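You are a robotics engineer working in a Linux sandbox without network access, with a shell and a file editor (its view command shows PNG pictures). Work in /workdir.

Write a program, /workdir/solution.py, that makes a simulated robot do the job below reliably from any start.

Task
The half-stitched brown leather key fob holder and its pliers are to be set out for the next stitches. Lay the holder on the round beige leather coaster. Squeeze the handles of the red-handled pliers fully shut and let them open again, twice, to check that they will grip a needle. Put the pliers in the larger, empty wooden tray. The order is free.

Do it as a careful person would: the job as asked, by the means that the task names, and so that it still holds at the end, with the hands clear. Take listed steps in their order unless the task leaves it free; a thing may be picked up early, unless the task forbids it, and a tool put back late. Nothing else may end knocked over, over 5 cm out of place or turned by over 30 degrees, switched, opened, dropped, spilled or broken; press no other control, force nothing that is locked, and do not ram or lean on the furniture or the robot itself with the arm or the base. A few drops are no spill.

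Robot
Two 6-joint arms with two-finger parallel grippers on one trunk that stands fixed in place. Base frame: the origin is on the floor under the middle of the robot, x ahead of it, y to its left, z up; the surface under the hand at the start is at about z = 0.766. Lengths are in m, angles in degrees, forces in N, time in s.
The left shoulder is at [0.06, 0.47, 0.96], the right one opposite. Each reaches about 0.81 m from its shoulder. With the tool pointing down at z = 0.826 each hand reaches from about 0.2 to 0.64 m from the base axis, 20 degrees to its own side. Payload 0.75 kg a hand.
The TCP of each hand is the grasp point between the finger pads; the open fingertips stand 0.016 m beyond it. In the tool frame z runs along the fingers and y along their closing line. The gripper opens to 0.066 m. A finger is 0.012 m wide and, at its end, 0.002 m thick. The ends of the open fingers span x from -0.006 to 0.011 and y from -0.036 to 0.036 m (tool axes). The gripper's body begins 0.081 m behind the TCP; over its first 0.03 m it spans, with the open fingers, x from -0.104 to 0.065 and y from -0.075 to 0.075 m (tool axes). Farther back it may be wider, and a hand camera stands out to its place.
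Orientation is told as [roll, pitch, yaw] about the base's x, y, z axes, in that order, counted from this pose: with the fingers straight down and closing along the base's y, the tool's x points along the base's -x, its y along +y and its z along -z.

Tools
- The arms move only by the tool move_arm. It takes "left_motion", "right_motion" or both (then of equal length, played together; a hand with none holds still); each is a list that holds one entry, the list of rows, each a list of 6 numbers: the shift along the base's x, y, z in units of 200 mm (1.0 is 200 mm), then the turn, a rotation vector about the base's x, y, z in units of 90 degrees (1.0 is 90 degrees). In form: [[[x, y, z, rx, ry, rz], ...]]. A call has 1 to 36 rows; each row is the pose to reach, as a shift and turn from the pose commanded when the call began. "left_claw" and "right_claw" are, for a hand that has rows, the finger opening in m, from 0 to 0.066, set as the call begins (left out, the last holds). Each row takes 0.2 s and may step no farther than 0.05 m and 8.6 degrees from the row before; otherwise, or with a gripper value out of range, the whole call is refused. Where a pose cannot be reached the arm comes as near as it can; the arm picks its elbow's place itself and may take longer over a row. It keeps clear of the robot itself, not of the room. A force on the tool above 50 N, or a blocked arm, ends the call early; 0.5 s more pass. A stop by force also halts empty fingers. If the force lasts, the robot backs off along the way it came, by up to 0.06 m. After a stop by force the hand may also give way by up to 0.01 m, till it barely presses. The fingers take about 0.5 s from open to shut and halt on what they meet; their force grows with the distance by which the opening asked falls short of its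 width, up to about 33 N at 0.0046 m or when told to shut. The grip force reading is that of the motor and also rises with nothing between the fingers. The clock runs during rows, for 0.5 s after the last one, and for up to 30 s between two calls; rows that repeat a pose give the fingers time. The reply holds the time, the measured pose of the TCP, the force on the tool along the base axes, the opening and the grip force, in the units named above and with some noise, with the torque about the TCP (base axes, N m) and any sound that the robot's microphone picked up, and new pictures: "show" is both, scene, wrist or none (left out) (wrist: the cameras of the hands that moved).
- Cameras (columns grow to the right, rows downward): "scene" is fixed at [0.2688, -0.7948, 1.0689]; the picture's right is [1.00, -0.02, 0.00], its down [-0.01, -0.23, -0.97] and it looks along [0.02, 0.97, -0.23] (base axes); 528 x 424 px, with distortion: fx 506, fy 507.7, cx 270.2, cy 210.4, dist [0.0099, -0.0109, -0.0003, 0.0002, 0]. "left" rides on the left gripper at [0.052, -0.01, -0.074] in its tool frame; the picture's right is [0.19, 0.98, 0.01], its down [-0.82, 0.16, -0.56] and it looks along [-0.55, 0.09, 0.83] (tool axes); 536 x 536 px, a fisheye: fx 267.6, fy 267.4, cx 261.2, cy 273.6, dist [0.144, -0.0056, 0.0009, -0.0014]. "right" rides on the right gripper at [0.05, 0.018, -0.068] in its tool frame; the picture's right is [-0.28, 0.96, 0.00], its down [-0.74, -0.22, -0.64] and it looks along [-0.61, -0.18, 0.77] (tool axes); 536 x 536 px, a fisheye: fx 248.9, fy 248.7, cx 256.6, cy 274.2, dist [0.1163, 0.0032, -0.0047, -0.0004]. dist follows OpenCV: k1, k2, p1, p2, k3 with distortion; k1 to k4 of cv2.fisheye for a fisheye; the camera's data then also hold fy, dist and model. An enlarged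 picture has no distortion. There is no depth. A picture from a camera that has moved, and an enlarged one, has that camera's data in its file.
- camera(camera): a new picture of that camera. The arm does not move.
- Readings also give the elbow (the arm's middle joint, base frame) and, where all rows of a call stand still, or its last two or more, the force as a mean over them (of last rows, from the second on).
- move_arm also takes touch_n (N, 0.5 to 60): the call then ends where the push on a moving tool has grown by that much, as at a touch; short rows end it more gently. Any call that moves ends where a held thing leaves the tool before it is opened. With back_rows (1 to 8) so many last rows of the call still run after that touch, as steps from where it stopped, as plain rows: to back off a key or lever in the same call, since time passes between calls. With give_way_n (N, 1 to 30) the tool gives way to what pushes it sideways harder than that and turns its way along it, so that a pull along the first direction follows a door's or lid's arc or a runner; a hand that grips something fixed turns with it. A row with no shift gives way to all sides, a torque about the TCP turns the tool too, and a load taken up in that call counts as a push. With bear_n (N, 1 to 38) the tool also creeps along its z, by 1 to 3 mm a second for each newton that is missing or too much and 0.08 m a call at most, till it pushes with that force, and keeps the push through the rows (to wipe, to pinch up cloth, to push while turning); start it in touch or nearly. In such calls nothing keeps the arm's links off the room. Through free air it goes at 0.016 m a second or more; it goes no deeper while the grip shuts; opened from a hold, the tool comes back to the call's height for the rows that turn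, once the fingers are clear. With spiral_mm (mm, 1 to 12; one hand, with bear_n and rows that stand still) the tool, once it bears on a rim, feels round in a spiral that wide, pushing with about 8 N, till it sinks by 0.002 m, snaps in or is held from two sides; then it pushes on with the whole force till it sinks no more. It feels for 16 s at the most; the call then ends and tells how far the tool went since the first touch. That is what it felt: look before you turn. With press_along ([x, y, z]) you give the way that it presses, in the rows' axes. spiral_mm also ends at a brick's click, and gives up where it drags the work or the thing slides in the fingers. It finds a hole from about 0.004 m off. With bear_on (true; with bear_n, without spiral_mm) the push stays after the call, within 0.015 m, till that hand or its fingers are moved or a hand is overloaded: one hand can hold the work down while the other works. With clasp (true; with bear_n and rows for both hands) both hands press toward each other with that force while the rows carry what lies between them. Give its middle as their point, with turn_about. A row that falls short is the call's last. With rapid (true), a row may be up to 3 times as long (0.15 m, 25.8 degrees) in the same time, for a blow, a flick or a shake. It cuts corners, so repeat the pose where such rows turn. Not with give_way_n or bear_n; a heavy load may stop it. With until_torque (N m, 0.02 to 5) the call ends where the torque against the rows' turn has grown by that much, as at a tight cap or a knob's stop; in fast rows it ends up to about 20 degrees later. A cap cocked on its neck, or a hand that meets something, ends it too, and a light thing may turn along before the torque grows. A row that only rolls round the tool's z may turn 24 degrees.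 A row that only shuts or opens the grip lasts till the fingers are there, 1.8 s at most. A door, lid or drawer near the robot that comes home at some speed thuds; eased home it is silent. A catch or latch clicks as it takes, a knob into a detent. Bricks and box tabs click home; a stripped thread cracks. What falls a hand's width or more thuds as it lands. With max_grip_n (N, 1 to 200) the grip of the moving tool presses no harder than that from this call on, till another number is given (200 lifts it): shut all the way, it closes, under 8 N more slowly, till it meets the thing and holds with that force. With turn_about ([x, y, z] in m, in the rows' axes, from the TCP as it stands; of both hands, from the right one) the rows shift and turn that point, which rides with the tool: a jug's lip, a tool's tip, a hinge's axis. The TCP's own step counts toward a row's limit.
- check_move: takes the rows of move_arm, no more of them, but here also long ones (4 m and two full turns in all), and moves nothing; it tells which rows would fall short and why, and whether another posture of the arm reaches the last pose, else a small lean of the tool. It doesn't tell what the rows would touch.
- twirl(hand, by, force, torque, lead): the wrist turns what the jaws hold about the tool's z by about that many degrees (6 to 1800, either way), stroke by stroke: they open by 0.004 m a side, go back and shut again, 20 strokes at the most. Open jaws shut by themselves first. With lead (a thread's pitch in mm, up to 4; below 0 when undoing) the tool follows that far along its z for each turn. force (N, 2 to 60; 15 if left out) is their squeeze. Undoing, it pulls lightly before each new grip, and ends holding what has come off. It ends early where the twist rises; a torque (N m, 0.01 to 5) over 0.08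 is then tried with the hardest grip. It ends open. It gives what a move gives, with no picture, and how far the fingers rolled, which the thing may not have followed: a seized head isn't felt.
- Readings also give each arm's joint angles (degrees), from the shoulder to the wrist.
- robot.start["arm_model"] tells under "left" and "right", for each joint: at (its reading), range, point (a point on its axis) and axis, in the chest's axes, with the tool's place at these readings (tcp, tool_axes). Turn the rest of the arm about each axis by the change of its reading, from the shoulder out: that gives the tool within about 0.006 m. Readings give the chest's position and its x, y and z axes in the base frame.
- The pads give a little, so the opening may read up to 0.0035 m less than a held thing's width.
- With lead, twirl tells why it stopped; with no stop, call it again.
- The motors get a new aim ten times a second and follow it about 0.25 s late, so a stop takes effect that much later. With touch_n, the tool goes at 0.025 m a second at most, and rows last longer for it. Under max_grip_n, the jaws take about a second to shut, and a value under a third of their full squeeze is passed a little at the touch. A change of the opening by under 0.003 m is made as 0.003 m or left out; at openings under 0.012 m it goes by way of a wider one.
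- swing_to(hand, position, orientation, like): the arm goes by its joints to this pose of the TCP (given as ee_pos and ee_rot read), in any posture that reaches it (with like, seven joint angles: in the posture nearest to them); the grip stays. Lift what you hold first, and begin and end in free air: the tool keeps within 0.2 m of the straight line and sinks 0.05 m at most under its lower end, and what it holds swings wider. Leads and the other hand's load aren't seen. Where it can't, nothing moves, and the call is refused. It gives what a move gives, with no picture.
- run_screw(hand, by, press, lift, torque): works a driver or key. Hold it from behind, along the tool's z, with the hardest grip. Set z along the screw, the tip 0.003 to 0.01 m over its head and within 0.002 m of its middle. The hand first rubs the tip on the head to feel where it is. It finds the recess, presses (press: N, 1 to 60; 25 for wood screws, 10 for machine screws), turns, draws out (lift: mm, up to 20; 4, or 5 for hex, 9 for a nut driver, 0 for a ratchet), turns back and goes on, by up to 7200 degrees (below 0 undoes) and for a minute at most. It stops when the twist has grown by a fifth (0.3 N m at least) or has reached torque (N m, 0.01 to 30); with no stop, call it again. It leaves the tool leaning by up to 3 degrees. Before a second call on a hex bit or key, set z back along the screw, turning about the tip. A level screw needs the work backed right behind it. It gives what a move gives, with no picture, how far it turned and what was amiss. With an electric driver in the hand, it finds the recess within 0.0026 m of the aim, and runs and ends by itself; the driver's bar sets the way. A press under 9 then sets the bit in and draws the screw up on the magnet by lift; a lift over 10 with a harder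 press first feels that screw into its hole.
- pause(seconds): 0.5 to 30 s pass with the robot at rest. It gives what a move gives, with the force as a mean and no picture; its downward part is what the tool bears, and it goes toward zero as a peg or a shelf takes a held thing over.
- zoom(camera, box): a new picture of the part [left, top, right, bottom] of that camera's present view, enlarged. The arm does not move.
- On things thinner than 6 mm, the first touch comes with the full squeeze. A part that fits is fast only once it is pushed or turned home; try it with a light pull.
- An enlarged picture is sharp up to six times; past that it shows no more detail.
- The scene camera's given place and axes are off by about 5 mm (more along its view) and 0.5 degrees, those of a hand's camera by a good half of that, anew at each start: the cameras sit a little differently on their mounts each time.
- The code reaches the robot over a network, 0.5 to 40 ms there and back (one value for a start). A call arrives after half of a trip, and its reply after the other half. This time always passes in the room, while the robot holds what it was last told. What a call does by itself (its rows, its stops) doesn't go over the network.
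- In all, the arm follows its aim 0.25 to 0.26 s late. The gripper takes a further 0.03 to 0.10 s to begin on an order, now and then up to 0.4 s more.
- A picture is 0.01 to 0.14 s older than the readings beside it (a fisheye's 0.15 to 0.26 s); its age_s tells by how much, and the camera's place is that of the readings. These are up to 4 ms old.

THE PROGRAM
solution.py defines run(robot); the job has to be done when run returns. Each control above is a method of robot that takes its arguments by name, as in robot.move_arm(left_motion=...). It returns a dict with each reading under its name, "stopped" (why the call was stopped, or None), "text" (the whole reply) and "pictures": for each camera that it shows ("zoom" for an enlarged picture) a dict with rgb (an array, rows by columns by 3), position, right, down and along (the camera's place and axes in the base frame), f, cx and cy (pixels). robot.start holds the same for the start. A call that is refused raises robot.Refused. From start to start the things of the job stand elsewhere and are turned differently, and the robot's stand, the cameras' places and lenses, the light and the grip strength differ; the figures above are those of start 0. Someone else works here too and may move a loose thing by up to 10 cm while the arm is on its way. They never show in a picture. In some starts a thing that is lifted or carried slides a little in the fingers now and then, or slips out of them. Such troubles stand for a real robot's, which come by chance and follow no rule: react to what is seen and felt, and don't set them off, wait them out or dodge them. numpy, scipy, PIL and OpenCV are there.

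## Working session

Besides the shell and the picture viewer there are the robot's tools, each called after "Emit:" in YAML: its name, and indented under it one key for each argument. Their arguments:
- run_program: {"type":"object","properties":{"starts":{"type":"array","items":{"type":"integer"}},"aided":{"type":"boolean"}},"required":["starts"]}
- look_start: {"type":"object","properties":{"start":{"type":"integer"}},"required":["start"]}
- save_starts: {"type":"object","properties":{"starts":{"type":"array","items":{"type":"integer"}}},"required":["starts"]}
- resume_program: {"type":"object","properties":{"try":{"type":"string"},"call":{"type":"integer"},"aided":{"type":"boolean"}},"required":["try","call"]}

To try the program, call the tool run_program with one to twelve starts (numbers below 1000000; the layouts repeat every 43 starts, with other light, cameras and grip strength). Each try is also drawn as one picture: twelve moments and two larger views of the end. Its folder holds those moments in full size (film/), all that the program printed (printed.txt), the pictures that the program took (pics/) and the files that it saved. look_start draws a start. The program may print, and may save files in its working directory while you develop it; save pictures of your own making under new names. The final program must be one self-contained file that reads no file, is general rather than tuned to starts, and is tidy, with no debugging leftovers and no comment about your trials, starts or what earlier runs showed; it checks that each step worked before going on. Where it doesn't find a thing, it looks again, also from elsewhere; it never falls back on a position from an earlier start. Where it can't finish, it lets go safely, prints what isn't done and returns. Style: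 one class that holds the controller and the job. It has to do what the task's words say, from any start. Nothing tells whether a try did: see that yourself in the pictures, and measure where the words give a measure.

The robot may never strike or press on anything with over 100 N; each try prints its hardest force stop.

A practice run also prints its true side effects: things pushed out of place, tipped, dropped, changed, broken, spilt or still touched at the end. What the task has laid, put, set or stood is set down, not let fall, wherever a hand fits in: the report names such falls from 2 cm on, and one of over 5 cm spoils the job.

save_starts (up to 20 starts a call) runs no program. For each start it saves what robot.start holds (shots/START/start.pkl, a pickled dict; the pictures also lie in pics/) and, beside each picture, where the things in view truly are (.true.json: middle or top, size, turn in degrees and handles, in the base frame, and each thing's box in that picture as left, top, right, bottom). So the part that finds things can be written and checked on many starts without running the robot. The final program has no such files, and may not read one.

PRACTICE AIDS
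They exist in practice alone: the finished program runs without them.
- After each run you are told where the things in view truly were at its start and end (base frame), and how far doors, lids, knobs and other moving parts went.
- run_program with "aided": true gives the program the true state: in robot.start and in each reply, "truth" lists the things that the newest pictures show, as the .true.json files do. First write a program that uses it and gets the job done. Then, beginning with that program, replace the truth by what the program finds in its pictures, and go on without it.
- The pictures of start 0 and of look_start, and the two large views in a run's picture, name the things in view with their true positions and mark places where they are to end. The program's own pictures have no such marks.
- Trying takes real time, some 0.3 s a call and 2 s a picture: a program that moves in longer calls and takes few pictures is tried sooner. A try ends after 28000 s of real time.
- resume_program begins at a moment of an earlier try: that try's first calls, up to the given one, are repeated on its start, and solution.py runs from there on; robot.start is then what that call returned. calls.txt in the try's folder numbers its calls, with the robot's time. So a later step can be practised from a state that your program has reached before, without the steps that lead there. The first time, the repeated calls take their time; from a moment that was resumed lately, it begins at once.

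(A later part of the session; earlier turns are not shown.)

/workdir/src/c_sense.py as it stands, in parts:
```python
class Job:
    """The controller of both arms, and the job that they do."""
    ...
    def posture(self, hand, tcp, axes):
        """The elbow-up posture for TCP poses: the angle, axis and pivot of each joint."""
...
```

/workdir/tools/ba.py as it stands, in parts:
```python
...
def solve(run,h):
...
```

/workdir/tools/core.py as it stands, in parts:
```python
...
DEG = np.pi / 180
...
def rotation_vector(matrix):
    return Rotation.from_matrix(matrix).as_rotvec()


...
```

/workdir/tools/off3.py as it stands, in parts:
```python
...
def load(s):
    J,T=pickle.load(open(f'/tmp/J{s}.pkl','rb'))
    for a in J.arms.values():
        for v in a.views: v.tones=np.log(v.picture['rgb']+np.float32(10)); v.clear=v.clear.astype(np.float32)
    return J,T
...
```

Emit:
run_program:
  starts: [0,2,4,5,6,8]
  aided: true

```text
start 0: the program ran to its end; ended at 384 s after 209 calls; force stops 0; side effects: none; picture: runs/009_start0/film.png
truly, at the start (base frame, m): leather key fob holder middle [0.597, 0.079, 0.777], turned -148.0 degrees; leather coaster blank middle [0.435, 0.24, 0.767], turned 91.0 degrees; pliers handle middle [0.267, 0.051, 0.77], turned to 11.0 degrees (shut 11.0, open 0.0); needle-nose pliers middle [0.29, 0.059, 0.77], turned 88.0 degrees; finished work tray middle [0.356, -0.15, 0.778], turned 56.0 degrees; thread burner button middle [0.526, -0.137, 0.782], slid to -0.0 (shut 0.0, open 0.002); thread burner middle [0.522, -0.125, 0.774], turned -74.0 degrees; clamp screw middle [0.565, 0.368, 0.847], turned to 0.0 degrees (shut 0.0, open 720.0); opened needle packet middle [0.555, 0.294, 0.766],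 its own corners [[0.519, 0.324, 0.766], [0.528, 0.256, 0.766], [0.59, 0.264, 0.766], [0.582, 0.332, 0.766]], 100% lying open; bone folder middle [0.592, 0.22, 0.769], turned -25.0 degrees; clamp jaw middle [0.566, 0.442, 0.848], slid to 0.0 (shut 0.0, open 0.008); waxed thread middle [0.588, -0.031, 0.766]; waxed thread middle [0.649, 0.082, 0.769]; glue spatula middle [0.638, 0.315, 0.768], turned -75.0 degrees; thread spool middle [0.599, -0.282, 0.786], turned -64.0 degrees; harness needle middle [0.637, -0.011, 0.766], turned 134.0 degrees
truly, at the end (base frame, m): leather key fob holder middle [0.439, 0.241, 0.78], turned 126.0 degrees; leather coaster blank middle [0.44, 0.24, 0.767], turned 91.0 degrees; pliers handle middle [0.344, -0.152, 0.776], turned to 11.0 degrees (shut 11.0, open 0.0); needle-nose pliers middle [0.369, -0.155, 0.776], turned 63.0 degrees; finished work tray middle [0.351, -0.144, 0.778], turned 55.0 degrees; pen pot middle [0.386, 0.574, 0.812], turned -174.0 degrees; car key fob lock button middle [0.425, 0.25, 0.784], slid to -0.0 (shut 0.0, open 0.001); car key fob unlock button middle [0.436, 0.258, 0.784], slid to -0.0 (shut 0.0, open 0.001); car key fob middle [0.441, 0.239, 0.778], turned 126.0 degrees; clamp jaw middle [0.566, 0.442, 0.848], slid to 0.0 (shut 0.0, open 0.008); clamp screw middle [0.565, 0.368, 0.847], turned to 0.0 degrees (shut 0.0, open 720.0); leather wallet back middle [0.573, -0.444, 0.769], turned -87.0 degrees; opened needle packet middle [0.555, 0.294, 0.766], its own corners [[0.519, 0.324, 0.766], [0.528, 0.256, 0.766], [0.59, 0.264, 0.766], [0.582, 0.332, 0.766]], 100% lying open; leather offcut middle [0.578, 0.544, 0.767], turned 29.0 degrees; thread spool middle [0.599, -0.282, 0.786], turned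 -64.0 degrees; dyeing board middle [0.618, -0.444, 0.767], turned -91.0 degrees
truly, parts that move: pliers handle turns from 11 (shut) to 0 (open) degrees: 11 at the start, -0 to 11 on the way, 11 at the end; thread burner button slides from 0 (shut) to 2 (open) mm: -0 at the start, -0 to -0 on the way, -0 at the end; clamp screw turns from 0 (shut) to 720 (open) degrees: 0 at the start, 0 to 0 on the way, 0 at the end; clamp jaw slides from 0 (shut) to 8 (open) mm: 0 at the start, 0 to 0 on the way, 0 at the end; burnisher spindle turns from 0 (shut) to 360 (open) degrees: 0 at the start, 0 to 0 on the way, 0 at the end; car key fob unlock button slides from 0 (shut) to 1 (open) mm: -0 at the start, -0 to -0 on the way, -0 at the end; car key fob lock button slides from 0 (shut) to 1 (open) mm: -0 at the start, -0 to -0 on the way, -0 at the end
Trouble: slip
Trouble: slip
Trouble: slip
calls 209 cpu 69

start 2: the program ran to its end; ended at 342 s after 173 calls; force stops 0; side effects: none; picture: runs/009_start2/film.png
truly, at the start (base frame, m): leather key fob holder middle [0.635, 0.1, 0.794], turned -141.0 degrees; leather coaster blank middle [0.362, 0.249, 0.785], turned -20.0 degrees; pliers handle middle [0.355, 0.149, 0.788], turned to 11.0 degrees (shut 11.0, open 0.0); needle-nose pliers middle [0.354, 0.124, 0.787], turned -22.0 degrees; finished work tray middle [0.401, -0.279, 0.795], turned -40.0 degrees; clamp screw middle [0.568, 0.386, 0.865], turned to 0.0 degrees (shut 0.0, open 720.0); opened needle packet middle [0.566, 0.311, 0.784], its own corners [[0.527, 0.337, 0.783], [0.544, 0.269, 0.783], [0.606, 0.285, 0.783], [0.589, 0.352, 0.783]], 100% lying open; thread burner middle [0.589, -0.111, 0.791], turned -12.0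 degrees; bone folder middle [0.613, 0.241, 0.786], turned -18.0 degrees; thread burner button middle [0.601, -0.114, 0.8], slid to -0.0 (shut 0.0, open 0.002); clamp jaw middle [0.559, 0.461, 0.867], slid to 0.0 (shut 0.0, open 0.008); waxed thread middle [0.572, 0.004, 0.785]; leather offcut middle [0.635, 0.388, 0.784], turned -56.0 degrees; thread spool middle [0.668, -0.237, 0.804], turned -92.0 degrees; glue spatula middle [0.712, 0.313, 0.786], turned 4.0 degrees; harness needle middle [0.691, -0.024, 0.783], turned -177.0 degrees
truly, at the end (base frame, m): leather key fob holder middle [0.362, 0.251, 0.798], turned 173.0 degrees; leather coaster blank middle [0.362, 0.253, 0.785], turned -20.0 degrees; pliers handle middle [0.412, -0.252, 0.793], turned to 11.0 degrees (shut 11.0, open 0.0); needle-nose pliers middle [0.414, -0.277, 0.793], turned -16.0 degrees; finished work tray middle [0.401, -0.279, 0.795], turned -40.0 degrees; car key fob unlock button middle [0.348, 0.259, 0.802], slid to -0.0 (shut 0.0, open 0.001); car key fob lock button middle [0.347, 0.246, 0.802], slid to -0.0 (shut 0.0, open 0.001); car key fob middle [0.365, 0.25, 0.795], turned 173.0 degrees; lid middle [0.559, -0.471, 0.902], turned -153.0 degrees; clamp jaw middle [0.559, 0.461, 0.867], slid to 0.0 (shut 0.0, open 0.008); thread tail middle [0.38, 0.203, 0.786]; clamp screw middle [0.568, 0.386, 0.865], turned to 0.0 degrees (shut 0.0, open 720.0); saddle tan dye bottle middle [0.559, -0.471, 0.845], turned -153.0 degrees; leather offcut middle [0.531, 0.56, 0.784], turned 34.0 degrees; opened needle packet middle [0.566, 0.311, 0.784], its own corners [[0.527, 0.337, 0.783], [0.544, 0.269, 0.783], [0.606, 0.285, 0.783], [0.589, 0.352, 0.783]], 100% lying open; leather offcut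 middle [0.635, 0.388, 0.784], turned -56.0 degrees
truly, parts that move: pliers handle turns from 11 (shut) to 0 (open) degrees: 11 at the start, -0 to 11 on the way, 11 at the end; clamp screw turns from 0 (shut) to 720 (open) degrees: 0 at the start, 0 to 0 on the way, 0 at the end; thread burner button slides from 0 (shut) to 2 (open) mm: -0 at the start, -0 to -0 on the way, -0 at the end; clamp jaw slides from 0 (shut) to 8 (open) mm: 0 at the start, 0 to 0 on the way, 0 at the end; car key fob unlock button slides from 0 (shut) to 1 (open) mm: -0 at the start, -0 to -0 on the way, -0 at the end; car key fob lock button slides from 0 (shut) to 1 (open) mm: -0 at the start, -0 to -0 on the way, -0 at the end
calls 173 cpu 66

start 4: the program ran to its end; ended at 246 s after 118 calls; force stops 0; side effects: none; picture: runs/009_start4/film.png
truly, at the start (base frame, m): leather key fob holder middle [0.586, -0.061, 0.756], turned -151.0 degrees; leather coaster blank middle [0.415, 0.128, 0.747], turned 65.0 degrees; pliers handle middle [0.322, -0.028, 0.75], turned to 11.0 degrees (shut 11.0, open 0.0); needle-nose pliers middle [0.318, -0.004, 0.75], turned 170.0 degrees; finished work tray middle [0.346, -0.352, 0.758], turned 176.0 degrees; thread burner button middle [0.526, -0.281, 0.762], slid to -0.0 (shut 0.0, open 0.002); thread burner middle [0.534, -0.271, 0.753], turned -128.0 degrees; waxed thread middle [0.53, -0.121, 0.746]; spare harness needle middle [0.475, 0.01, 0.746], turned -76.0 degrees; spare harness needle middle [0.483, 0.035, 0.746], turned -89.0 degrees; spare harness needle middle [0.499, -0.001, 0.746], turned -67.0 degrees; thread spool middle [0.565, -0.421, 0.767], turned -99.0 degrees; car key fob unlock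 button middle [0.569, -0.062, 0.76], slid to -0.0 (shut 0.0, open 0.001); harness needle middle [0.604, -0.13, 0.746], turned 80.0 degrees; thread tail middle [0.585, -0.098, 0.746]; harness needle middle [0.631, -0.144, 0.746], turned -155.0 degrees
truly, at the end (base frame, m): leather key fob holder middle [0.416, 0.121, 0.76], turned -123.0 degrees; leather coaster blank middle [0.419, 0.127, 0.747], turned 65.0 degrees; pliers handle middle [0.341, -0.344, 0.756], turned to 11.0 degrees (shut 11.0, open 0.0); needle-nose pliers middle [0.35, -0.366, 0.755], turned 2.0 degrees; finished work tray middle [0.345, -0.353, 0.758], turned 178.0 degrees; pen pot middle [0.426, -0.591, 0.793], turned -73.0 degrees; thread spool middle [0.565, -0.421, 0.767], turned -99.0 degrees; thread burner button middle [0.526, -0.281, 0.762], slid to -0.0 (shut 0.0, open 0.002); clamp jaw middle [0.576, 0.297, 0.826], slid to 0.0 (shut 0.0, open 0.008); leather wallet back middle [0.534, -0.571, 0.748], turned -90.0 degrees; thread burner middle [0.534, -0.271, 0.753], turned -128.0 degrees; clamp screw middle [0.571, 0.224, 0.825], turned to 0.0 degrees (shut 0.0, open 720.0); car key fob middle [0.418, 0.123, 0.757], turned -124.0 degrees; leather offcut middle [0.603, 0.372, 0.747], turned -5.0 degrees; car key fob lock button middle [0.413, 0.105, 0.764], slid to -0.0 (shut 0.0, open 0.001); dyeing board middle [0.578, -0.574, 0.746], turned -94.0 degrees
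truly, parts that move: pliers handle turns from 11 (shut) to 0 (open) degrees: 11 at the start, -0 to 11 on the way, 11 at the end; thread burner button slides from 0 (shut) to 2 (open) mm: -0 at the start, -0 to -0 on the way, -0 at the end; car key fob unlock button slides from 0 (shut) to 1 (open) mm: -0 at the start, -0 to -0 on the way, -0 at the end; clamp jaw slides from 0 (shut) to 8 (open) mm: 0 at the start, 0 to 0 on the way, 0 at the end; clamp screw turns from 0 (shut) to 720 (open) degrees: 0 at the start, 0 to 0 on the way, 0 at the end; car key fob lock button slides from 0 (shut) to 1 (open) mm: -0 at the start, -0 to -0 on the way, -0 at the end
calls 118 cpu 51

start 5: the program ran to its end; ended at 289 s after 145 calls; force stops 0; side effects: none; picture: runs/009_start5/film.png
truly, at the start (base frame, m): leather key fob holder middle [0.672, 0.19, 0.862], turned -140.0 degrees; leather coaster blank middle [0.45, 0.364, 0.851], turned -156.0 degrees; pliers handle middle [0.366, 0.141, 0.854], turned to 11.0 degrees (shut 11.0, open 0.0); needle-nose pliers middle [0.363, 0.113, 0.854], turned -26.0 degrees; finished work tray middle [0.427, -0.15, 0.862], turned 136.0 degrees; thread burner button middle [0.655, -0.138, 0.868], slid to -0.0 (shut 0.0, open 0.002); waxed thread middle [0.623, 0.11, 0.85]; thread burner middle [0.66, -0.124, 0.858], turned -111.0 degrees; spare harness needle middle [0.572, 0.251, 0.85], turned -100.0 degrees; lid middle [0.551, -0.38, 0.976], turned 138.0 degrees; lid middle [0.693, -0.248, 0.976], turned -51.0 degrees; saddle tan dye bottle middle [0.551, -0.38, 0.915], turned 138.0 degrees; car key fob lock button middle [0.664, 0.174, 0.866], slid to -0.0 (shut 0.0, open 0.001); black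 dye bottle middle [0.693, -0.248, 0.915], turned -51.0 degrees; thread spool middle [0.744, -0.183, 0.871], turned -31.0 degrees; harness needle middle [0.74, 0.081, 0.85], turned -140.0 degrees
truly, at the end (base frame, m): leather key fob holder middle [0.451, 0.363, 0.866], turned 179.0 degrees; leather coaster blank middle [0.45, 0.363, 0.851], turned -156.0 degrees; pliers handle middle [0.423, -0.126, 0.861], turned to 11.0 degrees (shut 11.0, open 0.0); needle-nose pliers middle [0.414, -0.152, 0.86], turned -39.0 degrees; finished work tray middle [0.43, -0.147, 0.862], turned 136.0 degrees; car key fob unlock button middle [0.434, 0.37, 0.87], slid to -0.0 (shut 0.0, open 0.001); car key fob lock button middle [0.433, 0.356, 0.87], slid to -0.0 (shut 0.0, open 0.001); pen pot middle [0.4, 0.595, 0.904], turned 163.0 degrees; car key fob middle [0.453, 0.363, 0.863], turned 179.0 degrees; lid middle [0.551, -0.38, 0.976], turned 138.0 degrees; thread tail middle [0.459, 0.307, 0.853]; saddle tan dye bottle middle [0.551, -0.38, 0.915], turned 138.0 degrees; clamp screw middle [0.595, 0.506, 0.94], turned to 0.0 degrees (shut 0.0, open 720.0); clamp jaw middle [0.585, 0.589, 0.942], slid to 0.0 (shut 0.0, open 0.009); opened needle packet middle [0.594, 0.423, 0.85], its own corners [[0.55, 0.451, 0.849], [0.57, 0.376, 0.849], [0.638, 0.394, 0.849], [0.618, 0.469, 0.849]], 100% lying open; waxed thread middle [0.539, 0.172, 0.85]
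truly, parts that move: pliers handle turns from 11 (shut) to 0 (open) degrees: 11 at the start, -0 to 11 on the way, 11 at the end; thread burner button slides from 0 (shut) to 2 (open) mm: -0 at the start, -0 to -0 on the way, -0 at the end; car key fob lock button slides from 0 (shut) to 1 (open) mm: -0 at the start, -0 to -0 on the way, -0 at the end; clamp jaw slides from 0 (shut) to 9 (open) mm: 0 at the start, 0 to 0 on the way, 0 at the end; clamp screw turns from 0 (shut) to 720 (open) degrees: 0 at the start, 0 to 0 on the way, 0 at the end; car key fob unlock button slides from 0 (shut) to 1 (open) mm: -0 at the start, -0 to -0 on the way, -0 at the end
calls 145 cpu 58

start 6: the program ran to its end; ended at 306 s after 152 calls; force stops 0; side effects: none; picture: runs/009_start6/film.png
truly, at the start (base frame, m): leather key fob holder middle [0.589, 0.015, 0.855], turned -148.0 degrees; leather coaster blank middle [0.413, 0.21, 0.844], turned -139.0 degrees; pliers handle middle [0.344, -0.019, 0.848], turned to 11.0 degrees (shut 11.0, open 0.0); needle-nose pliers middle [0.344, 0.008, 0.847], turned 162.0 degrees; finished work tray middle [0.307, -0.23, 0.856], turned 173.0 degrees; spare harness needle middle [0.458, 0.111, 0.843], turned -126.0 degrees; spare harness needle middle [0.485, 0.111, 0.843], turned -89.0 degrees; waxed thread middle [0.536, -0.109, 0.844]; thread burner middle [0.524, -0.293, 0.851], turned -63.0 degrees; opened needle packet middle [0.544, 0.251, 0.843], its own corners [[0.506, 0.284, 0.843], [0.515, 0.209, 0.843], [0.583, 0.217, 0.843], [0.574, 0.292, 0.843]], 100% lying open; bone folder middle [0.585, 0.169, 0.846], turned -25.0 degrees; car key fob unlock button middle [0.571, 0.012, 0.859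], slid to -0.0 (shut 0.0, open 0.001); thread burner button middle [0.53, -0.305, 0.861], slid to -0.0 (shut 0.0, open 0.002); clamp screw middle [0.556, 0.331, 0.932], turned to 0.0 degrees (shut 0.0, open 720.0); harness needle middle [0.575, -0.119, 0.843], turned 28.0 degrees; thread tail middle [0.59, -0.027, 0.843]
truly, at the end (base frame, m): leather key fob holder middle [0.412, 0.21, 0.859], turned 172.0 degrees; leather coaster blank middle [0.413, 0.21, 0.844], turned -139.0 degrees; pliers handle middle [0.312, -0.252, 0.854], turned to 11.0 degrees (shut 11.0, open 0.0); needle-nose pliers middle [0.303, -0.226, 0.854], turned 178.0 degrees; finished work tray middle [0.31, -0.237, 0.856], turned 173.0 degrees; lid middle [0.535, -0.422, 1.0], turned 154.0 degrees; edge gum bottle middle [0.535, -0.422, 0.924], turned 154.0 degrees; car key fob unlock button middle [0.397, 0.22, 0.863], slid to -0.0 (shut 0.0, open 0.001); clamp jaw middle [0.558, 0.413, 0.933], slid to 0.0 (shut 0.0, open 0.008); car key fob lock button middle [0.395, 0.206, 0.863], slid to -0.0 (shut 0.0, open 0.001); clamp screw middle [0.556, 0.331, 0.932], turned to 0.0 degrees (shut 0.0, open 720.0); car key fob middle [0.415, 0.21, 0.856], turned 172.0 degrees; leather offcut middle [0.522, 0.514, 0.844], turned 64.0 degrees; thread burner button middle [0.53, -0.305, 0.861], slid to -0.0 (shut 0.0, open 0.002); thread burner middle [0.524, -0.293, 0.851], turned -63.0 degrees; leather wallet back middle [0.558, -0.557, 0.846], turned -87.0 degrees
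truly, parts that move: pliers handle turns from 11 (shut) to 0 (open) degrees: 11 at the start, -0 to 11 on the way, 11 at the end; car key fob unlock button slides from 0 (shut) to 1 (open) mm: -0 at the start, -0 to -0 on the way, -0 at the end; thread burner button slides from 0 (shut) to 2 (open) mm: -0 at the start, -0 to -0 on the way, -0 at the end; clamp screw turns from 0 (shut) to 720 (open) degrees: 0 at the start, 0 to 0 on the way, 0 at the end; clamp jaw slides from 0 (shut) to 8 (open) mm: 0 at the start, 0 to 0 on the way, 0 at the end; car key fob lock button slides from 0 (shut) to 1 (open) mm: -0 at the start, -0 to -0 on the way, -0 at the end
calls 152 cpu 61

start 8: the program ran to its end; ended at 277 s after 143 calls; force stops 0; side effects: none; picture: runs/009_start8/film.png
truly, at the start (base frame, m): leather key fob holder middle [0.63, 0.094, 0.856], turned -144.0 degrees; leather coaster blank middle [0.388, 0.256, 0.846], turned -138.0 degrees; pliers handle middle [0.391, -0.02, 0.849], turned to 11.0 degrees (shut 11.0, open 0.0); needle-nose pliers middle [0.391, -0.047, 0.849], turned -19.0 degrees; finished work tray middle [0.415, -0.222, 0.856], turned -175.0 degrees; spare harness needle middle [0.486, 0.182, 0.845], turned -128.0 degrees; thread burner middle [0.551, -0.201, 0.853], turned -84.0 degrees; broken needle point middle [0.539, 0.194, 0.845], turned -85.0 degrees; thread burner button middle [0.553, -0.215, 0.862], slid to -0.0 (shut 0.0, open 0.002); spare harness needle middle [0.559, 0.129, 0.845], turned -129.0 degrees; spare harness needle middle [0.581, 0.155, 0.845], turned -111.0 degrees; waxed thread middle [0.576, 0.019, 0.844]; car key fob unlock button middle [0.612, 0.09, 0.861], slid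 to -0.0 (shut 0.0, open 0.001); car key fob lock button middle [0.62, 0.079, 0.861], slid to -0.0 (shut 0.0, open 0.001); bone folder middle [0.615, 0.248, 0.847], turned -21.0 degrees; opened needle packet middle [0.569, 0.327, 0.845], its own corners [[0.528, 0.358, 0.844], [0.542, 0.283, 0.844], [0.61, 0.296, 0.844], [0.596, 0.371, 0.844]], 100% lying open
truly, at the end (base frame, m): leather key fob holder middle [0.385, 0.26, 0.86], turned 165.0 degrees; leather coaster blank middle [0.387, 0.26, 0.846], turned -139.0 degrees; pliers handle middle [0.406, -0.21, 0.855], turned to 11.0 degrees (shut 11.0, open 0.0); needle-nose pliers middle [0.419, -0.234, 0.855], turned 11.0 degrees; finished work tray middle [0.415, -0.219, 0.856], turned -175.0 degrees; car key fob unlock button middle [0.372, 0.272, 0.864], slid to -0.0 (shut 0.0, open 0.001); car key fob lock button middle [0.368, 0.258, 0.864], slid to -0.0 (shut 0.0, open 0.001); car key fob middle [0.388, 0.26, 0.857], turned 165.0 degrees; thread tail middle [0.365, 0.213, 0.848]; clamp screw middle [0.576, 0.409, 0.933], turned to 0.0 degrees (shut 0.0, open 720.0); clamp jaw middle [0.571, 0.491, 0.935], slid to 0.0 (shut 0.0, open 0.008); lid middle [0.621, -0.354, 0.976], turned -162.0 degrees; opened needle packet middle [0.569, 0.327, 0.845], its own corners [[0.528, 0.358, 0.844], [0.542, 0.283, 0.844], [0.61, 0.296, 0.844], [0.596, 0.371, 0.844]], 100% lying open; spare harness needle middle [0.486, 0.182, 0.845], turned -128.0 degrees; saddle tan dye bottle middle [0.621, -0.354, 0.913], turned -162.0 degrees; thread burner button middle [0.553, -0.215, 0.862], slid to -0.0 (shut 0.0, open 0.002)
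truly, parts that move: pliers handle turns from 11 (shut) to 0 (open) degrees: 11 at the start, -0 to 11 on the way, 11 at the end; thread burner button slides from 0 (shut) to 2 (open) mm: -0 at the start, -0 to -0 on the way, -0 at the end; car key fob unlock button slides from 0 (shut) to 1 (open) mm: -0 at the start, -0 to -0 on the way, -0 at the end; car key fob lock button slides from 0 (shut) to 1 (open) mm: -0 at the start, -0 to -0 on the way, -0 at the end; clamp screw turns from 0 (shut) to 720 (open) degrees: 0 at the start, 0 to 0 on the way, 0 at the end; clamp jaw slides from 0 (shut) to 8 (open) mm: 0 at the start, 0 to 0 on the way, 0 at the end
calls 143 cpu 59
```

```bash
cd /workdir && python3 tools/held.py 009_start{0,2,4,5,6,8} | cut -c1-260; grep -h "MISS\|not confirmed\|check" runs/009_start*/log.txt | cut -c1-150; grep -h -B1 -A1 "] touch" runs/009_start6/log.txt | grep -v TRUE | cut -c1-150
```

```text
== 009_start0

[44 t109] pliers right [-40. -18.  16.   0.   5.   0.] -> 6.7 33.1  z0.9: [46 t111] STOP row 7/8 slip
[47 t113] pliers right [-40. -18.  16.   0.   5.   0.] -> 0.0 26.1  z46.9:
[66 t144] pliers right [-40. -18.  16.   0.   5.   0.] -> 6.7 33.5  z0.3: [-1,1,0,0] [69 t149] STOP row 13/16 slip
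[70 t151] pliers right [-40. -18.  16.   0.   5.   0.] -> 0.0 25.8  z51.9:
[89 t180] pliers right [-40. -18.  16.   0.  -5.   0.] -> 7.0 32.6  z5.7: [0,0,0,7]. [2,1,0,8]..
[115 t219] pliers right [-60.   0.   0.   0.   5.   0.] -> 38.7 33.1  z6.0:
[119 t224] pliers right [-60.   0.   0.   0.   5.   0.] -> 38.7 33.3  z6.3:
[140 t264] holder left [  2.   0.   0. -15.  40.  -3.] -> 54.7 9.8  z5.9: [0,0,0,1]... [0,-2,0,0]
[164 t304] holder left [ 2.  0.  0.  0. 30.  0.] -> 53.4 33.3  z1.7: [166 t306] STOP row 5/5 slip
[167 t308] holder left [ 2.  0.  0.  0. 30.  0.] -> 0.0 24.1  z26.2:
[185 t337] holder left [ 2.  0.  0.  0. 30.  0.] -> 53.8 32.9  z1.8: [-1,0,0,0]...
== 009_start2

[47 t123] pliers left [-40.  18. -16.   0.   0.   0.] -> 7.1 27.9  z0.6: [1,0,1,1] [20,7,0,1]..
[74 t172] pliers right [-40. -18.  16.   0.  15.   0.] -> 7.1 27.7  z0.1: [1,-1,1,1] [-1,-10,-5,7]. [-2,-10,-3,0]
[99 t216] pliers right [-60.   0.   0.   0.   5.   0.] -> 39.1 27.9  z6.1:
[103 t220] pliers right [-60.   0.   0.   0.   5.   0.] -> 39.1 27.9  z6.2:
[125 t259] holder left [  2.   0.   0. -21.  45.  -6.] -> 55.5 10.7  z6.5: [1,0,0,1]....
[149 t298] holder left [ 2.  0.  0.  0. 10.  0.] -> 54.2 28.2  z0.6: [0,0,0,1].. [-2,1,0,0]
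== 009_start4

[46 t113] pliers right [-40.  18. -16.   0.   0.   0.] -> 6.6 32.9  z0.5: [1,0,-1,0] [16,-56,-1,2]. [14,-55,-1,0]
[72 t165] pliers right [-60.   0.   0.   0.  -5.   0.] -> 37.9 32.4  z7.1:
[76 t170] pliers right [-60.   0.   0.   0.  -5.   0.] -> 37.8 32.7  z7.3:
[96 t202] holder right [ 2.  0.  0.  0. 35.  0.] -> 52.2 33.5  z5.1: [0,0,0,1]. [4,-2,1,1].....
== 009_start5

[52 t125] pliers left [-40.  18. -16.   0.  35.   0.] -> 7.8 33.3  z4.0: [1,0,0,0] [-24,-1,0,2]..
[79 t175] pliers right [-60.   0.   0.   0.  -5.   0.] -> 43.3 33.2  z7.1:
[83 t180] pliers right [-60.   0.   0.   0.  -5.   0.] -> 43.3 32.8  z7.3:
[104 t218] holder left [  2.   0.   0. -12.  45.  -3.] -> 60.9 9.5  z5.6: [0,0,0,0] [1,3,-1,1]..
[127 t255] holder left [2. 0. 0. 0. 0. 0.] -> 59.8 33.2  z0.5: [0,0,0,1] [2,1,0,1]..
== 009_start6

[55 t135] pliers right [-40. -18. 196.   6.  40.   3.] -> 7.7 33.3  z3.7: [1,0,0,2].. [0,-2,0,0]
[80 t180] pliers right [-60.   0. 180.   0.   0.   0.] -> 42.2 33.3  z6.9:
[84 t185] pliers right [-60.   0. 180.   0.   0.   0.] -> 42.2 33.3  z6.8:
[102 t217] holder right [ 2.  0.  0.  0. 45.  0.] -> 58.5 33.0  z5.1: [0,0,0,1]. [-2,7,0,3] [-1,6,1,1].
[128 t263] holder left [2. 0. 0. 0. 5. 0.] -> 58.3 33.0  z1.4: [-1,0,-1,1]...
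== 009_start8

[45 t110] pliers right [-40. -18.  16.   0.  -5.   0.] -> 7.6 33.0  z0.6: [0,1,0,1] [-2,9,0,2] [-3,9,0,0].
[70 t149] pliers right [-60.   0.   0.   0.   0.   0.] -> 42.6 32.8  z5.3:
[74 t154] pliers right [-60.   0.   0.   0.   0.   0.] -> 42.6 32.8  z5.6:
[95 t192] holder left [  2.   0.   0. -18.  45.  -3.] -> 58.0 9.9  z3.6: [0,0,-1,18]....
[119 t233] holder left [ 2.  0.  0.  0. 25.  0.] -> 59.1 33.0  z-0.3: [0,0,0,2] [-2,0,-2,2]..
[57 t130]   not confirmed pliers xy [270.5  91.2] yaw 81.8 size 0.973 lift 0.0 score 0.04/0.04 seen 1.00
[80 t165]   not confirmed pliers xy [ 366.5 -102.6] yaw 55.1 size 0.981 lift 5.9 score 0.04/0.04 seen 1.00
[94 t186] check tray right 1 xy [ 350.5 -145.7] yaw 56.3 size 0.986 lift 0.0 score 0.58/0.92 seen 0.45 []
[177 t324]   not confirmed holder xy [611.8  66.8] yaw -26.1 size 0.918 lift 0.0 score 0.36/0.36 seen 1.00
[202 t368]   not confirmed tray xy [ 357.5 -148.3] yaw 56.1 size 0.982 lift 0.0 score 0.44/0.44 seen 0.81
[32 t59] MISS holder left 6 xy [633.1  97.4] yaw 39.0 size 0.981 lift 0.0 score 0.43/0.43 seen 1.00 [0.29, 0.0, 0.0]
[32 t59] MISS tray left 6 xy [224.8 133.9] yaw 92.5 size 0.898 lift 0.0 score 0.52/0.52 seen 1.00 [0.48, 0.48, 0.48]
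[35 t99]   not confirmed tray xy [ 411.2 -270.9] yaw 139.2 size 1.013 lift 0.0 score 0.41/0.41 seen 0.94
[78 t180] check tray right 1 xy [ 406.9 -272.3] yaw 140.1 size 0.937 lift 0.0 score 0.47/0.90 seen 0.36 []
[116 t244]   not confirmed holder xy [627.1 107.4] yaw 44.7 size 1.007 lift 0.0 score 0.26/0.26 seen 0.88
[51 t129] check tray right 1 xy [ 340.6 -348.6] yaw 176.8 size 0.987 lift 0.0 score 0.54/0.93 seen 0.40 []
[61 t147]   not confirmed tray xy [ 338.2 -346.6] yaw 177.0 size 0.991 lift 0.0 score 0.34/0.34 seen 0.88
[30 t56] MISS coaster right 6 xy [ 789.5 -169.4] yaw 2.7 size 1.080 lift 0.0 score 0.38/0.38 seen 1.00 [0.38, 0.37, 0.37]
[40 t106]   not confirmed pliers xy [406.6 109. ] yaw -27.5 size 1.101 lift 0.0 score 0.01/0.01 seen 1.00
[56 t133] check tray left 1 xy [ 435.8 -140.8] yaw 136.9 size 1.047 lift 0.0 score 0.21/0.81 seen 0.18 []
[71 t163]   not confirmed pliers xy [ 444.9 -169.1] yaw -43.9 size 1.112 lift 6.4 score 0.89/0.89 seen 1.00
[40 t105]   not confirmed pliers xy [310.5  10.8] yaw 155.8 size 1.098 lift 0.0 score 0.00/0.00 seen 0.95
[40 t105] MISS pliers right 1 xy [341.1 102.7] yaw 161.0 size 1.032 lift 0.0 score 0.15/0.77 seen 0.13 [0.13, 0.12, 0.12]
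[43 t114]   not confirmed pliers xy [320.1  11.7] yaw 157.8 size 1.053 lift 0.0 score 0.00/0.00 seen 1.00
[59 t143] check tray right 1 xy [ 309.4 -229. ] yaw 172.9 size 1.000 lift 0.0 score 0.48/0.88 seen 0.38 []
[120 t250]   not confirmed holder xy [375.3  -1.1] yaw -6.5 size 1.384 lift 0.0 score 0.00/0.00 seen 1.00
[49 t116] check tray right 1 xy [ 404.1 -225.4] yaw 5.8 size 0.923 lift 0.0 score 0.58/0.84 seen 0.48 []
[53 t133]   move right [385.3 107.8  -1.8] err [ 0.8 -0.4  5.8] [-0.1 -0.5 -0.2] F [-0.8, 10.7, 13.5] open 27.1 str 595.2
[54 t134] touch 0.8
[55 t135] grip right 0.0 -> 7.7 33.3 tip [386.1 106.4   3.7]
--
[62 t149] touch 1.0
[63 t151] grip right 26.0 -> 26.4 0.0 tip [ 322.2 -208.4   11.4]
--
[78 t178]   move right [ 340.3 -238.7    1.4] err [-0.3 -0.2  5.4] [ 0.1 -0.1  0.1] F [3.7, 4.0, 18.1] open 65.8 str 380.9
[79 t178] touch 0.4
[80 t180] grip right 0.0 -> 42.2 33.3 tip [ 340.  -239.     6.9]
--
[100 t214]   move right [592.9  20.4  -1.5] err [0.9 1.7 6.3] [ 0.2 -0.5  0.1] F [-17.4, -17.0, 6.4] open 66.0 str 579.1
[101 t215] touch 1.3
[102 t217] grip right 0.0 -> 58.5 33.0 tip [594.1  21.4   5.1]
--
[109 t228] touch 0.8
[110 t230] grip right 66.0 -> 66.0 0.0 tip [372.2  -0.9   4.1]
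--
[126 t261]   move left [358.8  -5.2  -4.6] err [0.9 0.7 5.7] [-0.  -0.4  0.1] F [4.8, -11.5, 16.7] open 66.0 str 558.5
[127 t262] touch 0.7
[128 t263] grip left 0.0 -> 58.3 33.0 tip [360.   -4.    1.4]
--
[134 t273] touch 0.0
[135 t275] grip left 66.0 -> 65.8 0.0 tip [406.1 207.5   4.4]
```

```bash
cd /workdir && grep -h "] touch" runs/009_start*/log.txt | awk '{printf "%s ",$4}'; echo; grep -v "cal " runs/009_start0/log.txt | awk -F'[][ ]' '$2>=94 && $2<=124' | cut -c1-165; grep -v "cal " runs/009_start6/log.txt | awk -F'[][ ]' '$2>=59 && $2<=69' | cut -c1-165
```

```text
0.3 -0.0 -0.8 -0.6 -0.0 1.4 0.9 -0.8 -0.8 0.5 0.6 0.3 -1.0 1.7 -0.2 3.7 -0.3 -0.4 0.2 0.4 0.9 0.5 1.8 0.5 1.1 1.2 0.2 2.4 0.3 0.5 0.4 0.8 1.0 0.4 1.3 0.8 0.7 0.0 0.1 -0.5 -0.5 0.4 0.2 -2.4 -0.6 
[94 t186]   TRUE held needle [ 364. -157.  825.] y60.0 t8 leathe [597.  79. 777.] y-148.0 t0 joint 11.0
[94 t186] check tray right 1 xy [ 350.5 -145.7] yaw 56.3 size 0.986 lift 0.0 score 0.58/0.92 seen 0.45 []
[95 t188]   TRUE held needle [ 362. -160.  799.] y60.0 t8 leathe [597.  79. 777.] y-148.0 t0 joint 11.0
[95 t188]   move right [ 360.6 -164.6   19.4] err [-1.3 -0.8  1.6] [ 0.2  0.1 -0.1] F [0.8, 2.3, 5.2] open 7.0 str 450.9
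[96 t190]   TRUE held needle [ 364. -158.  784.] y60.0 t8 leathe [597.  79. 777.] y-148.0 t0 joint 11.0
[96 t190]   move right [ 360.6 -164.6    1.4] err [0.1 0.5 4.4] [ 0.3 -0.1 -0. ] F [-8.9, -9.7, 12.0] open 7.0 str 450.9
[97 t191]   TRUE held needle [ 364. -158.  784.] y60.0 t8 leathe [597.  79. 777.] y-148.0 t0 joint 11.0
[97 t191] touch -0.6
[98 t194] grip right 26.0 -> 25.9 0.0 tip [ 360.4 -163.8    6. ]
[99 t196]   move right [ 360.4 -163.8   50. ] err [ 1.4  0.2 -5.3] [-0.6  0.3 -0.1] F [-0.8, -1.1, -10.1] open 25.9 str 457.8
[100 t198]   move right [ 361.7 -163.5  110. ] err [1.  0.4 1. ] [-0.1  0.2  0.2] F [-0.5, -1.8, -8.5] open 25.9 str 473.1
[101 t199] grip right 66.0 -> 65.9 0.0 tip [ 362.5 -162.6  112.8]
[102 t201]   move right [ 362.5 -162.6  150. ] err [ 0.1 -0.5 -2.8] [-0.2  0.1 -0. ] F [-0.8, -1.4, -9.0] open 65.9 str 484.0
[103 t203]   move right [ 311.9 -193.5  150. ] err [0.  0.7 2.5] [-0.2 -0.6  0.1] F [12.1, 13.5, 0.5] open 65.9 str 415.3
[104 t204] same pliers right 1 xy [ 369.4 -126.8] yaw 56.5 size 0.987 lift 5.9 score 0.85/0.85 seen 1.00 []
[104 t204] same tray right 1 xy [ 352.6 -149.1] yaw 56.8 size 0.956 lift 0.0 score 0.89/0.89 seen 0.81 []
[104 t204] plan pliers right [-60.   0.   0.   0.   5.   0.] 0.56 in_place xy [ 373.7 -123.2] yaw 56.5 size 1.028 lift 0.0
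[105 t206]   move right [ 339.7 -174.6  152.4] err [-0.4 -0.4  1.7] [ 0.2  0.2 -0.3] F [-10.8, -10.0, -1.7] open 65.9 str 429.0
[106 t207]   move right [ 339.7 -174.6  116.2] err [ 0.5 -0.4  0.6] [ 0.1 -0.2 -0.1] F [3.4, 0.8, 6.6] open 65.9 str 415.4
[107 t208] same pliers right 1 xy [ 371.5 -123.8] yaw 56.6 size 1.019 lift 0.0 score 0.87/0.87 seen 1.00 []
[107 t208] plan pliers right [-60.   0.   0.   0.   5.   0.] 0.4 in_place xy [ 371.5 -123.8] yaw 56.6 size 1.019 lift 0.0
[108 t210]   move right [ 337.8 -174.8   66.2] err [-0.8  0.9 -0.7] [ 0.1 -0.   0.3] F [2.0, 3.1, 6.0] open 65.9 str 400.7
[109 t211] same pliers right 1 xy [ 372.6 -122.8] yaw 56.6 size 1.031 lift 0.0 score 0.88/0.88 seen 1.00 []
[110 t212]   move right [ 338.6 -174.5   41.2] err [-1.4  0.4  0.8] [-0.1  0.   0.2] F [2.5, 4.0, 6.4] open 65.9 str 397.3
[111 t213] same pliers right 1 xy [ 373.6 -121.8] yaw 56.5 size 1.042 lift 0.0 score 0.88/0.88 seen 1.00 []
[112 t215]   move right [ 339.1 -173.9   19.2] err [-0.3 -1.  -0.8] [ 0.1  0.2 -0.3] F [0.7, 2.0, 7.0] open 65.9 str 394.6
[113 t217]   move right [ 339.1 -173.9    1.2] err [1.5 0.8 5. ] [ 0.4 -0.4 -0.1] F [1.5, -0.2, 12.3] open 65.9 str 393.8
[114 t218] touch -0.0
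[115 t219] grip right 0.0 -> 38.7 33.1 tip [ 340.8 -173.5    6. ]
[115 t219]   TRUE shut needle [ 367. -153.  776.] y59.0 t0 leathe [597.  79. 777.] y-148.0 t0 joint -0.0
[117 t222] grip right 66.0 -> 65.6 0.0 tip [ 340.7 -173.2    6.1]
[118 t222] same pliers right 1 xy [ 377.1 -116.9] yaw 59.0 size 1.059 lift 0.0 score 0.85/0.85 seen 0.95 []
[119 t224] grip right 0.0 -> 38.7 33.3 tip [ 341.2 -172.8    6.3]
[119 t224]   TRUE shut needle [ 368. -152.  776.] y59.0 t0 leathe [597.  79. 777.] y-148.0 t0 joint -0.0
[121 t227] grip right 66.0 -> 65.6 0.2 tip [ 341.1 -172.8    6.2]
[122 t228] same pliers right 1 xy [ 377.3 -116.1] yaw 58.6 size 1.058 lift 0.0 score 0.86/0.86 seen 0.96 []
[123 t230]   move right [ 341.1 -172.8   50. ] err [-6.7 -5.1 -9.3] [-1.4  1.7  0.2] F [-0.3, -1.6, -10.0] open 65.6 str 397.1
[124 t232]   move right [ 334.4 -177.9  110. ] err [0.2 0.2 0.1] [ 0.1  0.1 -0.2] F [-0.1, -0.1, -9.7] open 65.6 str 413.5
[124 t232] plan holder left [  2.   0.   0. -15.  40.  -3.] 9.9 on_the_way xy [596.9  73.6] yaw -28.1 size 0.973 lift 0.0
[59 t143]   TRUE held needle [ 300. -221.  902.] y177.0 t2 leathe [589.  15. 855.] y-148.0 t0 joint 11.0
[59 t143] check tray right 1 xy [ 309.4 -229. ] yaw 172.9 size 1.000 lift 0.0 score 0.48/0.88 seen 0.38 []
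[60 t146]   TRUE held needle [ 299. -221.  869.] y178.0 t1 leathe [589.  15. 855.] y-148.0 t0 joint 11.0
[60 t146]   move right [ 320.2 -211.3   22.5] err [-1.6 -0.5  3.3] [ 0.2 -0.1  0.5] F [1.2, 1.3, 6.4] open 7.5 str 268.8
[61 t148]   TRUE held needle [ 303. -218.  854.] y178.0 t0 leathe [589.  15. 855.] y-148.0 t0 joint 11.0
[61 t148]   move right [ 320.2 -211.3    4.5] err [2.1 2.5 6. ] [ 0.5 -0.9  0.7] F [-4.1, -6.9, 13.6] open 7.5 str 266.4
[62 t149]   TRUE held needle [ 302. -219.  854.] y178.0 t0 leathe [589.  15. 855.] y-148.0 t0 joint 11.0
[62 t149] touch 1.0
[63 t151] grip right 26.0 -> 26.4 0.0 tip [ 322.2 -208.4   11.4]
[64 t153]   move right [ 322.2 -208.4   50. ] err [-1.9 -3.5 -6.1] [-0.6  0.8 -0.6] F [-0.4, 0.9, -9.8] open 26.4 str 277.8
[65 t154]   move right [ 320.3 -212.   110. ] err [ 0.9  0.8 -1.9] [-0.2  0.2 -0.4] F [2.9, 0.0, -10.4] open 26.4 str 308.1
[66 t157] grip right 66.0 -> 66.0 0.0 tip [ 320.9 -211.3  109.3]
[67 t158]   move right [ 320.9 -211.3  150. ] err [-0.   0.4  6.5] [ 0.4 -0.3  0.3] F [1.0, 1.3, -9.8] open 66.0 str 333.1
[68 t162]   move right [ 301.8 -256.8  150. ] err [ 0.  -0.   0.4] [ 0.3  0.4 -0.6] F [-10.0, -7.6, -6.8] open 66.0 str 410.9
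[69 t162] same pliers right 1 xy [ 274.8 -231. ] yaw 173.3 size 1.088 lift 6.3 score 0.89/0.89 seen 1.00 []
[69 t162] same tray right 1 xy [ 310.7 -236.3] yaw 173.2 size 1.061 lift 0.0 score 0.87/0.87 seen 0.88 []
[69 t162] plan pliers right [-60.   0. 180.   0.   0.   0.] 0.36 in_place xy [ 274.8 -231. ] yaw 173.3 size 1.088 lift 0.0
```

```bash
cd /workdir && cat > tools/leadchk.py <<'EOF'
import sys; sys.path.insert(0,'/workdir/tools')
from dbg import *
np.set_printoptions(precision=2,suppress=True,linewidth=200)
X=[]
for d in sys.argv[1:]:
    arms,_=pickle.load(open(f'/workdir/runs/{d}/job.pkl','rb')); J=Job.__new__(Job); J.arms=arms
    L=pickle.load(open(f'/workdir/runs/{d}/joints.pkl','rb')); last={}
    for m in L:
        h=m['hand']; p=last.get(h); last[h]=m
        if p is None: continue
        P=J.posture(h,*m['after'][0]); Jm=np.r_[P.shift,P.spin]
        err=np.linalg.solve(Jm,np.r_[m['after'][0][0]-m['want'][0][-1],rotation_vector(m['after'][0][1]@m['want'][1][-1].T)])/DEG
        P=J.posture(h,*m['before'][0]); Jb=np.r_[P.shift,P.spin]
        dq=np.linalg.solve(Jb,np.r_[m['before'][0][0]-p['after'][0][0],rotation_vector(m['before'][0][1]@p['after'][0][1].T)])/DEG
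        dl=(m['before'][1]-p['after'][1])/DEG
        if m['z']>0.01 and P.stretch<0.595: X.append(np.r_[m['n']-p['n'],p['z'],err,dq,dl,m['n']])
X=np.array(X)
for tag,sel in (('direct',X[:,0]==1),('after still, free',(X[:,0]>1)&(X[:,1]>0.01)),('after touch',(X[:,0]>1)&(X[:,1]<0.01))):
    Y=X[sel]; print(tag,len(Y)); print(' err sd',Y[:,2:8].std(0),'mean',Y[:,2:8].mean(0)); print(' dq sd',Y[:,8:14].std(0)); print(' dlead sd',Y[:,14:20].std(0))
    if tag!='direct': print(' corr(err,dq+dl)',np.array([np.corrcoef(Y[:,2+j],Y[:,8+j]+Y[:,14+j])[0,1] for j in range(6)]),' resid',(Y[:,2:8]+Y[:,8:14]+Y[:,14:20]).std(0))
EOF
OMP_NUM_THREADS=1 python3 tools/leadchk.py 009_start{0,2,4,5,6,8}; sed -n 120,125p runs/009_start0/calls.txt | cut -c1-300
```

```text
direct 173
 err sd [ 0.32 11.79 22.82  0.51 11.05  0.49] mean [-0.01 -1.52  2.57 -0.07 -1.09  0.09]
 dq sd [0. 0. 0. 0. 0. 0.]
 dlead sd [0. 0. 0. 0. 0. 0.]
after still, free 220
 err sd [ 0.3  12.98 24.95  0.55 11.77  1.34] mean [ 0.01 -1.88  3.83  0.03 -1.7  -0.07]
 dq sd [1.56 1.15 1.84 0.1  0.74 0.46]
 dlead sd [0.09 0.21 0.1  0.   0.1  0.  ]
 corr(err,dq+dl) [ 0.   -0.02 -0.02 -0.   -0.02  0.03]  resid [ 1.6  13.   24.99  0.56 11.77  1.42]
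after touch 44
 err sd [0.18 0.38 1.13 0.43 0.44 0.54] mean [-0.05  0.7  -0.65  0.04  0.52 -0.14]
 dq sd [0.15 0.47 0.71 0.58 1.05 0.74]
 dlead sd [0.21 0.59 0.4  0.   0.32 0.  ]
 corr(err,dq+dl) [-0.25 -0.11 -0.16  0.18 -0.15 -0.13]  resid [0.23 0.93 1.29 0.78 1.11 0.86]
120 224.4 s camera
121 227.0 s move_arm
122 227.7 s move_arm
123 230.3 s move_arm
124 231.9 s move_arm
125 234.5 s move_arm
```

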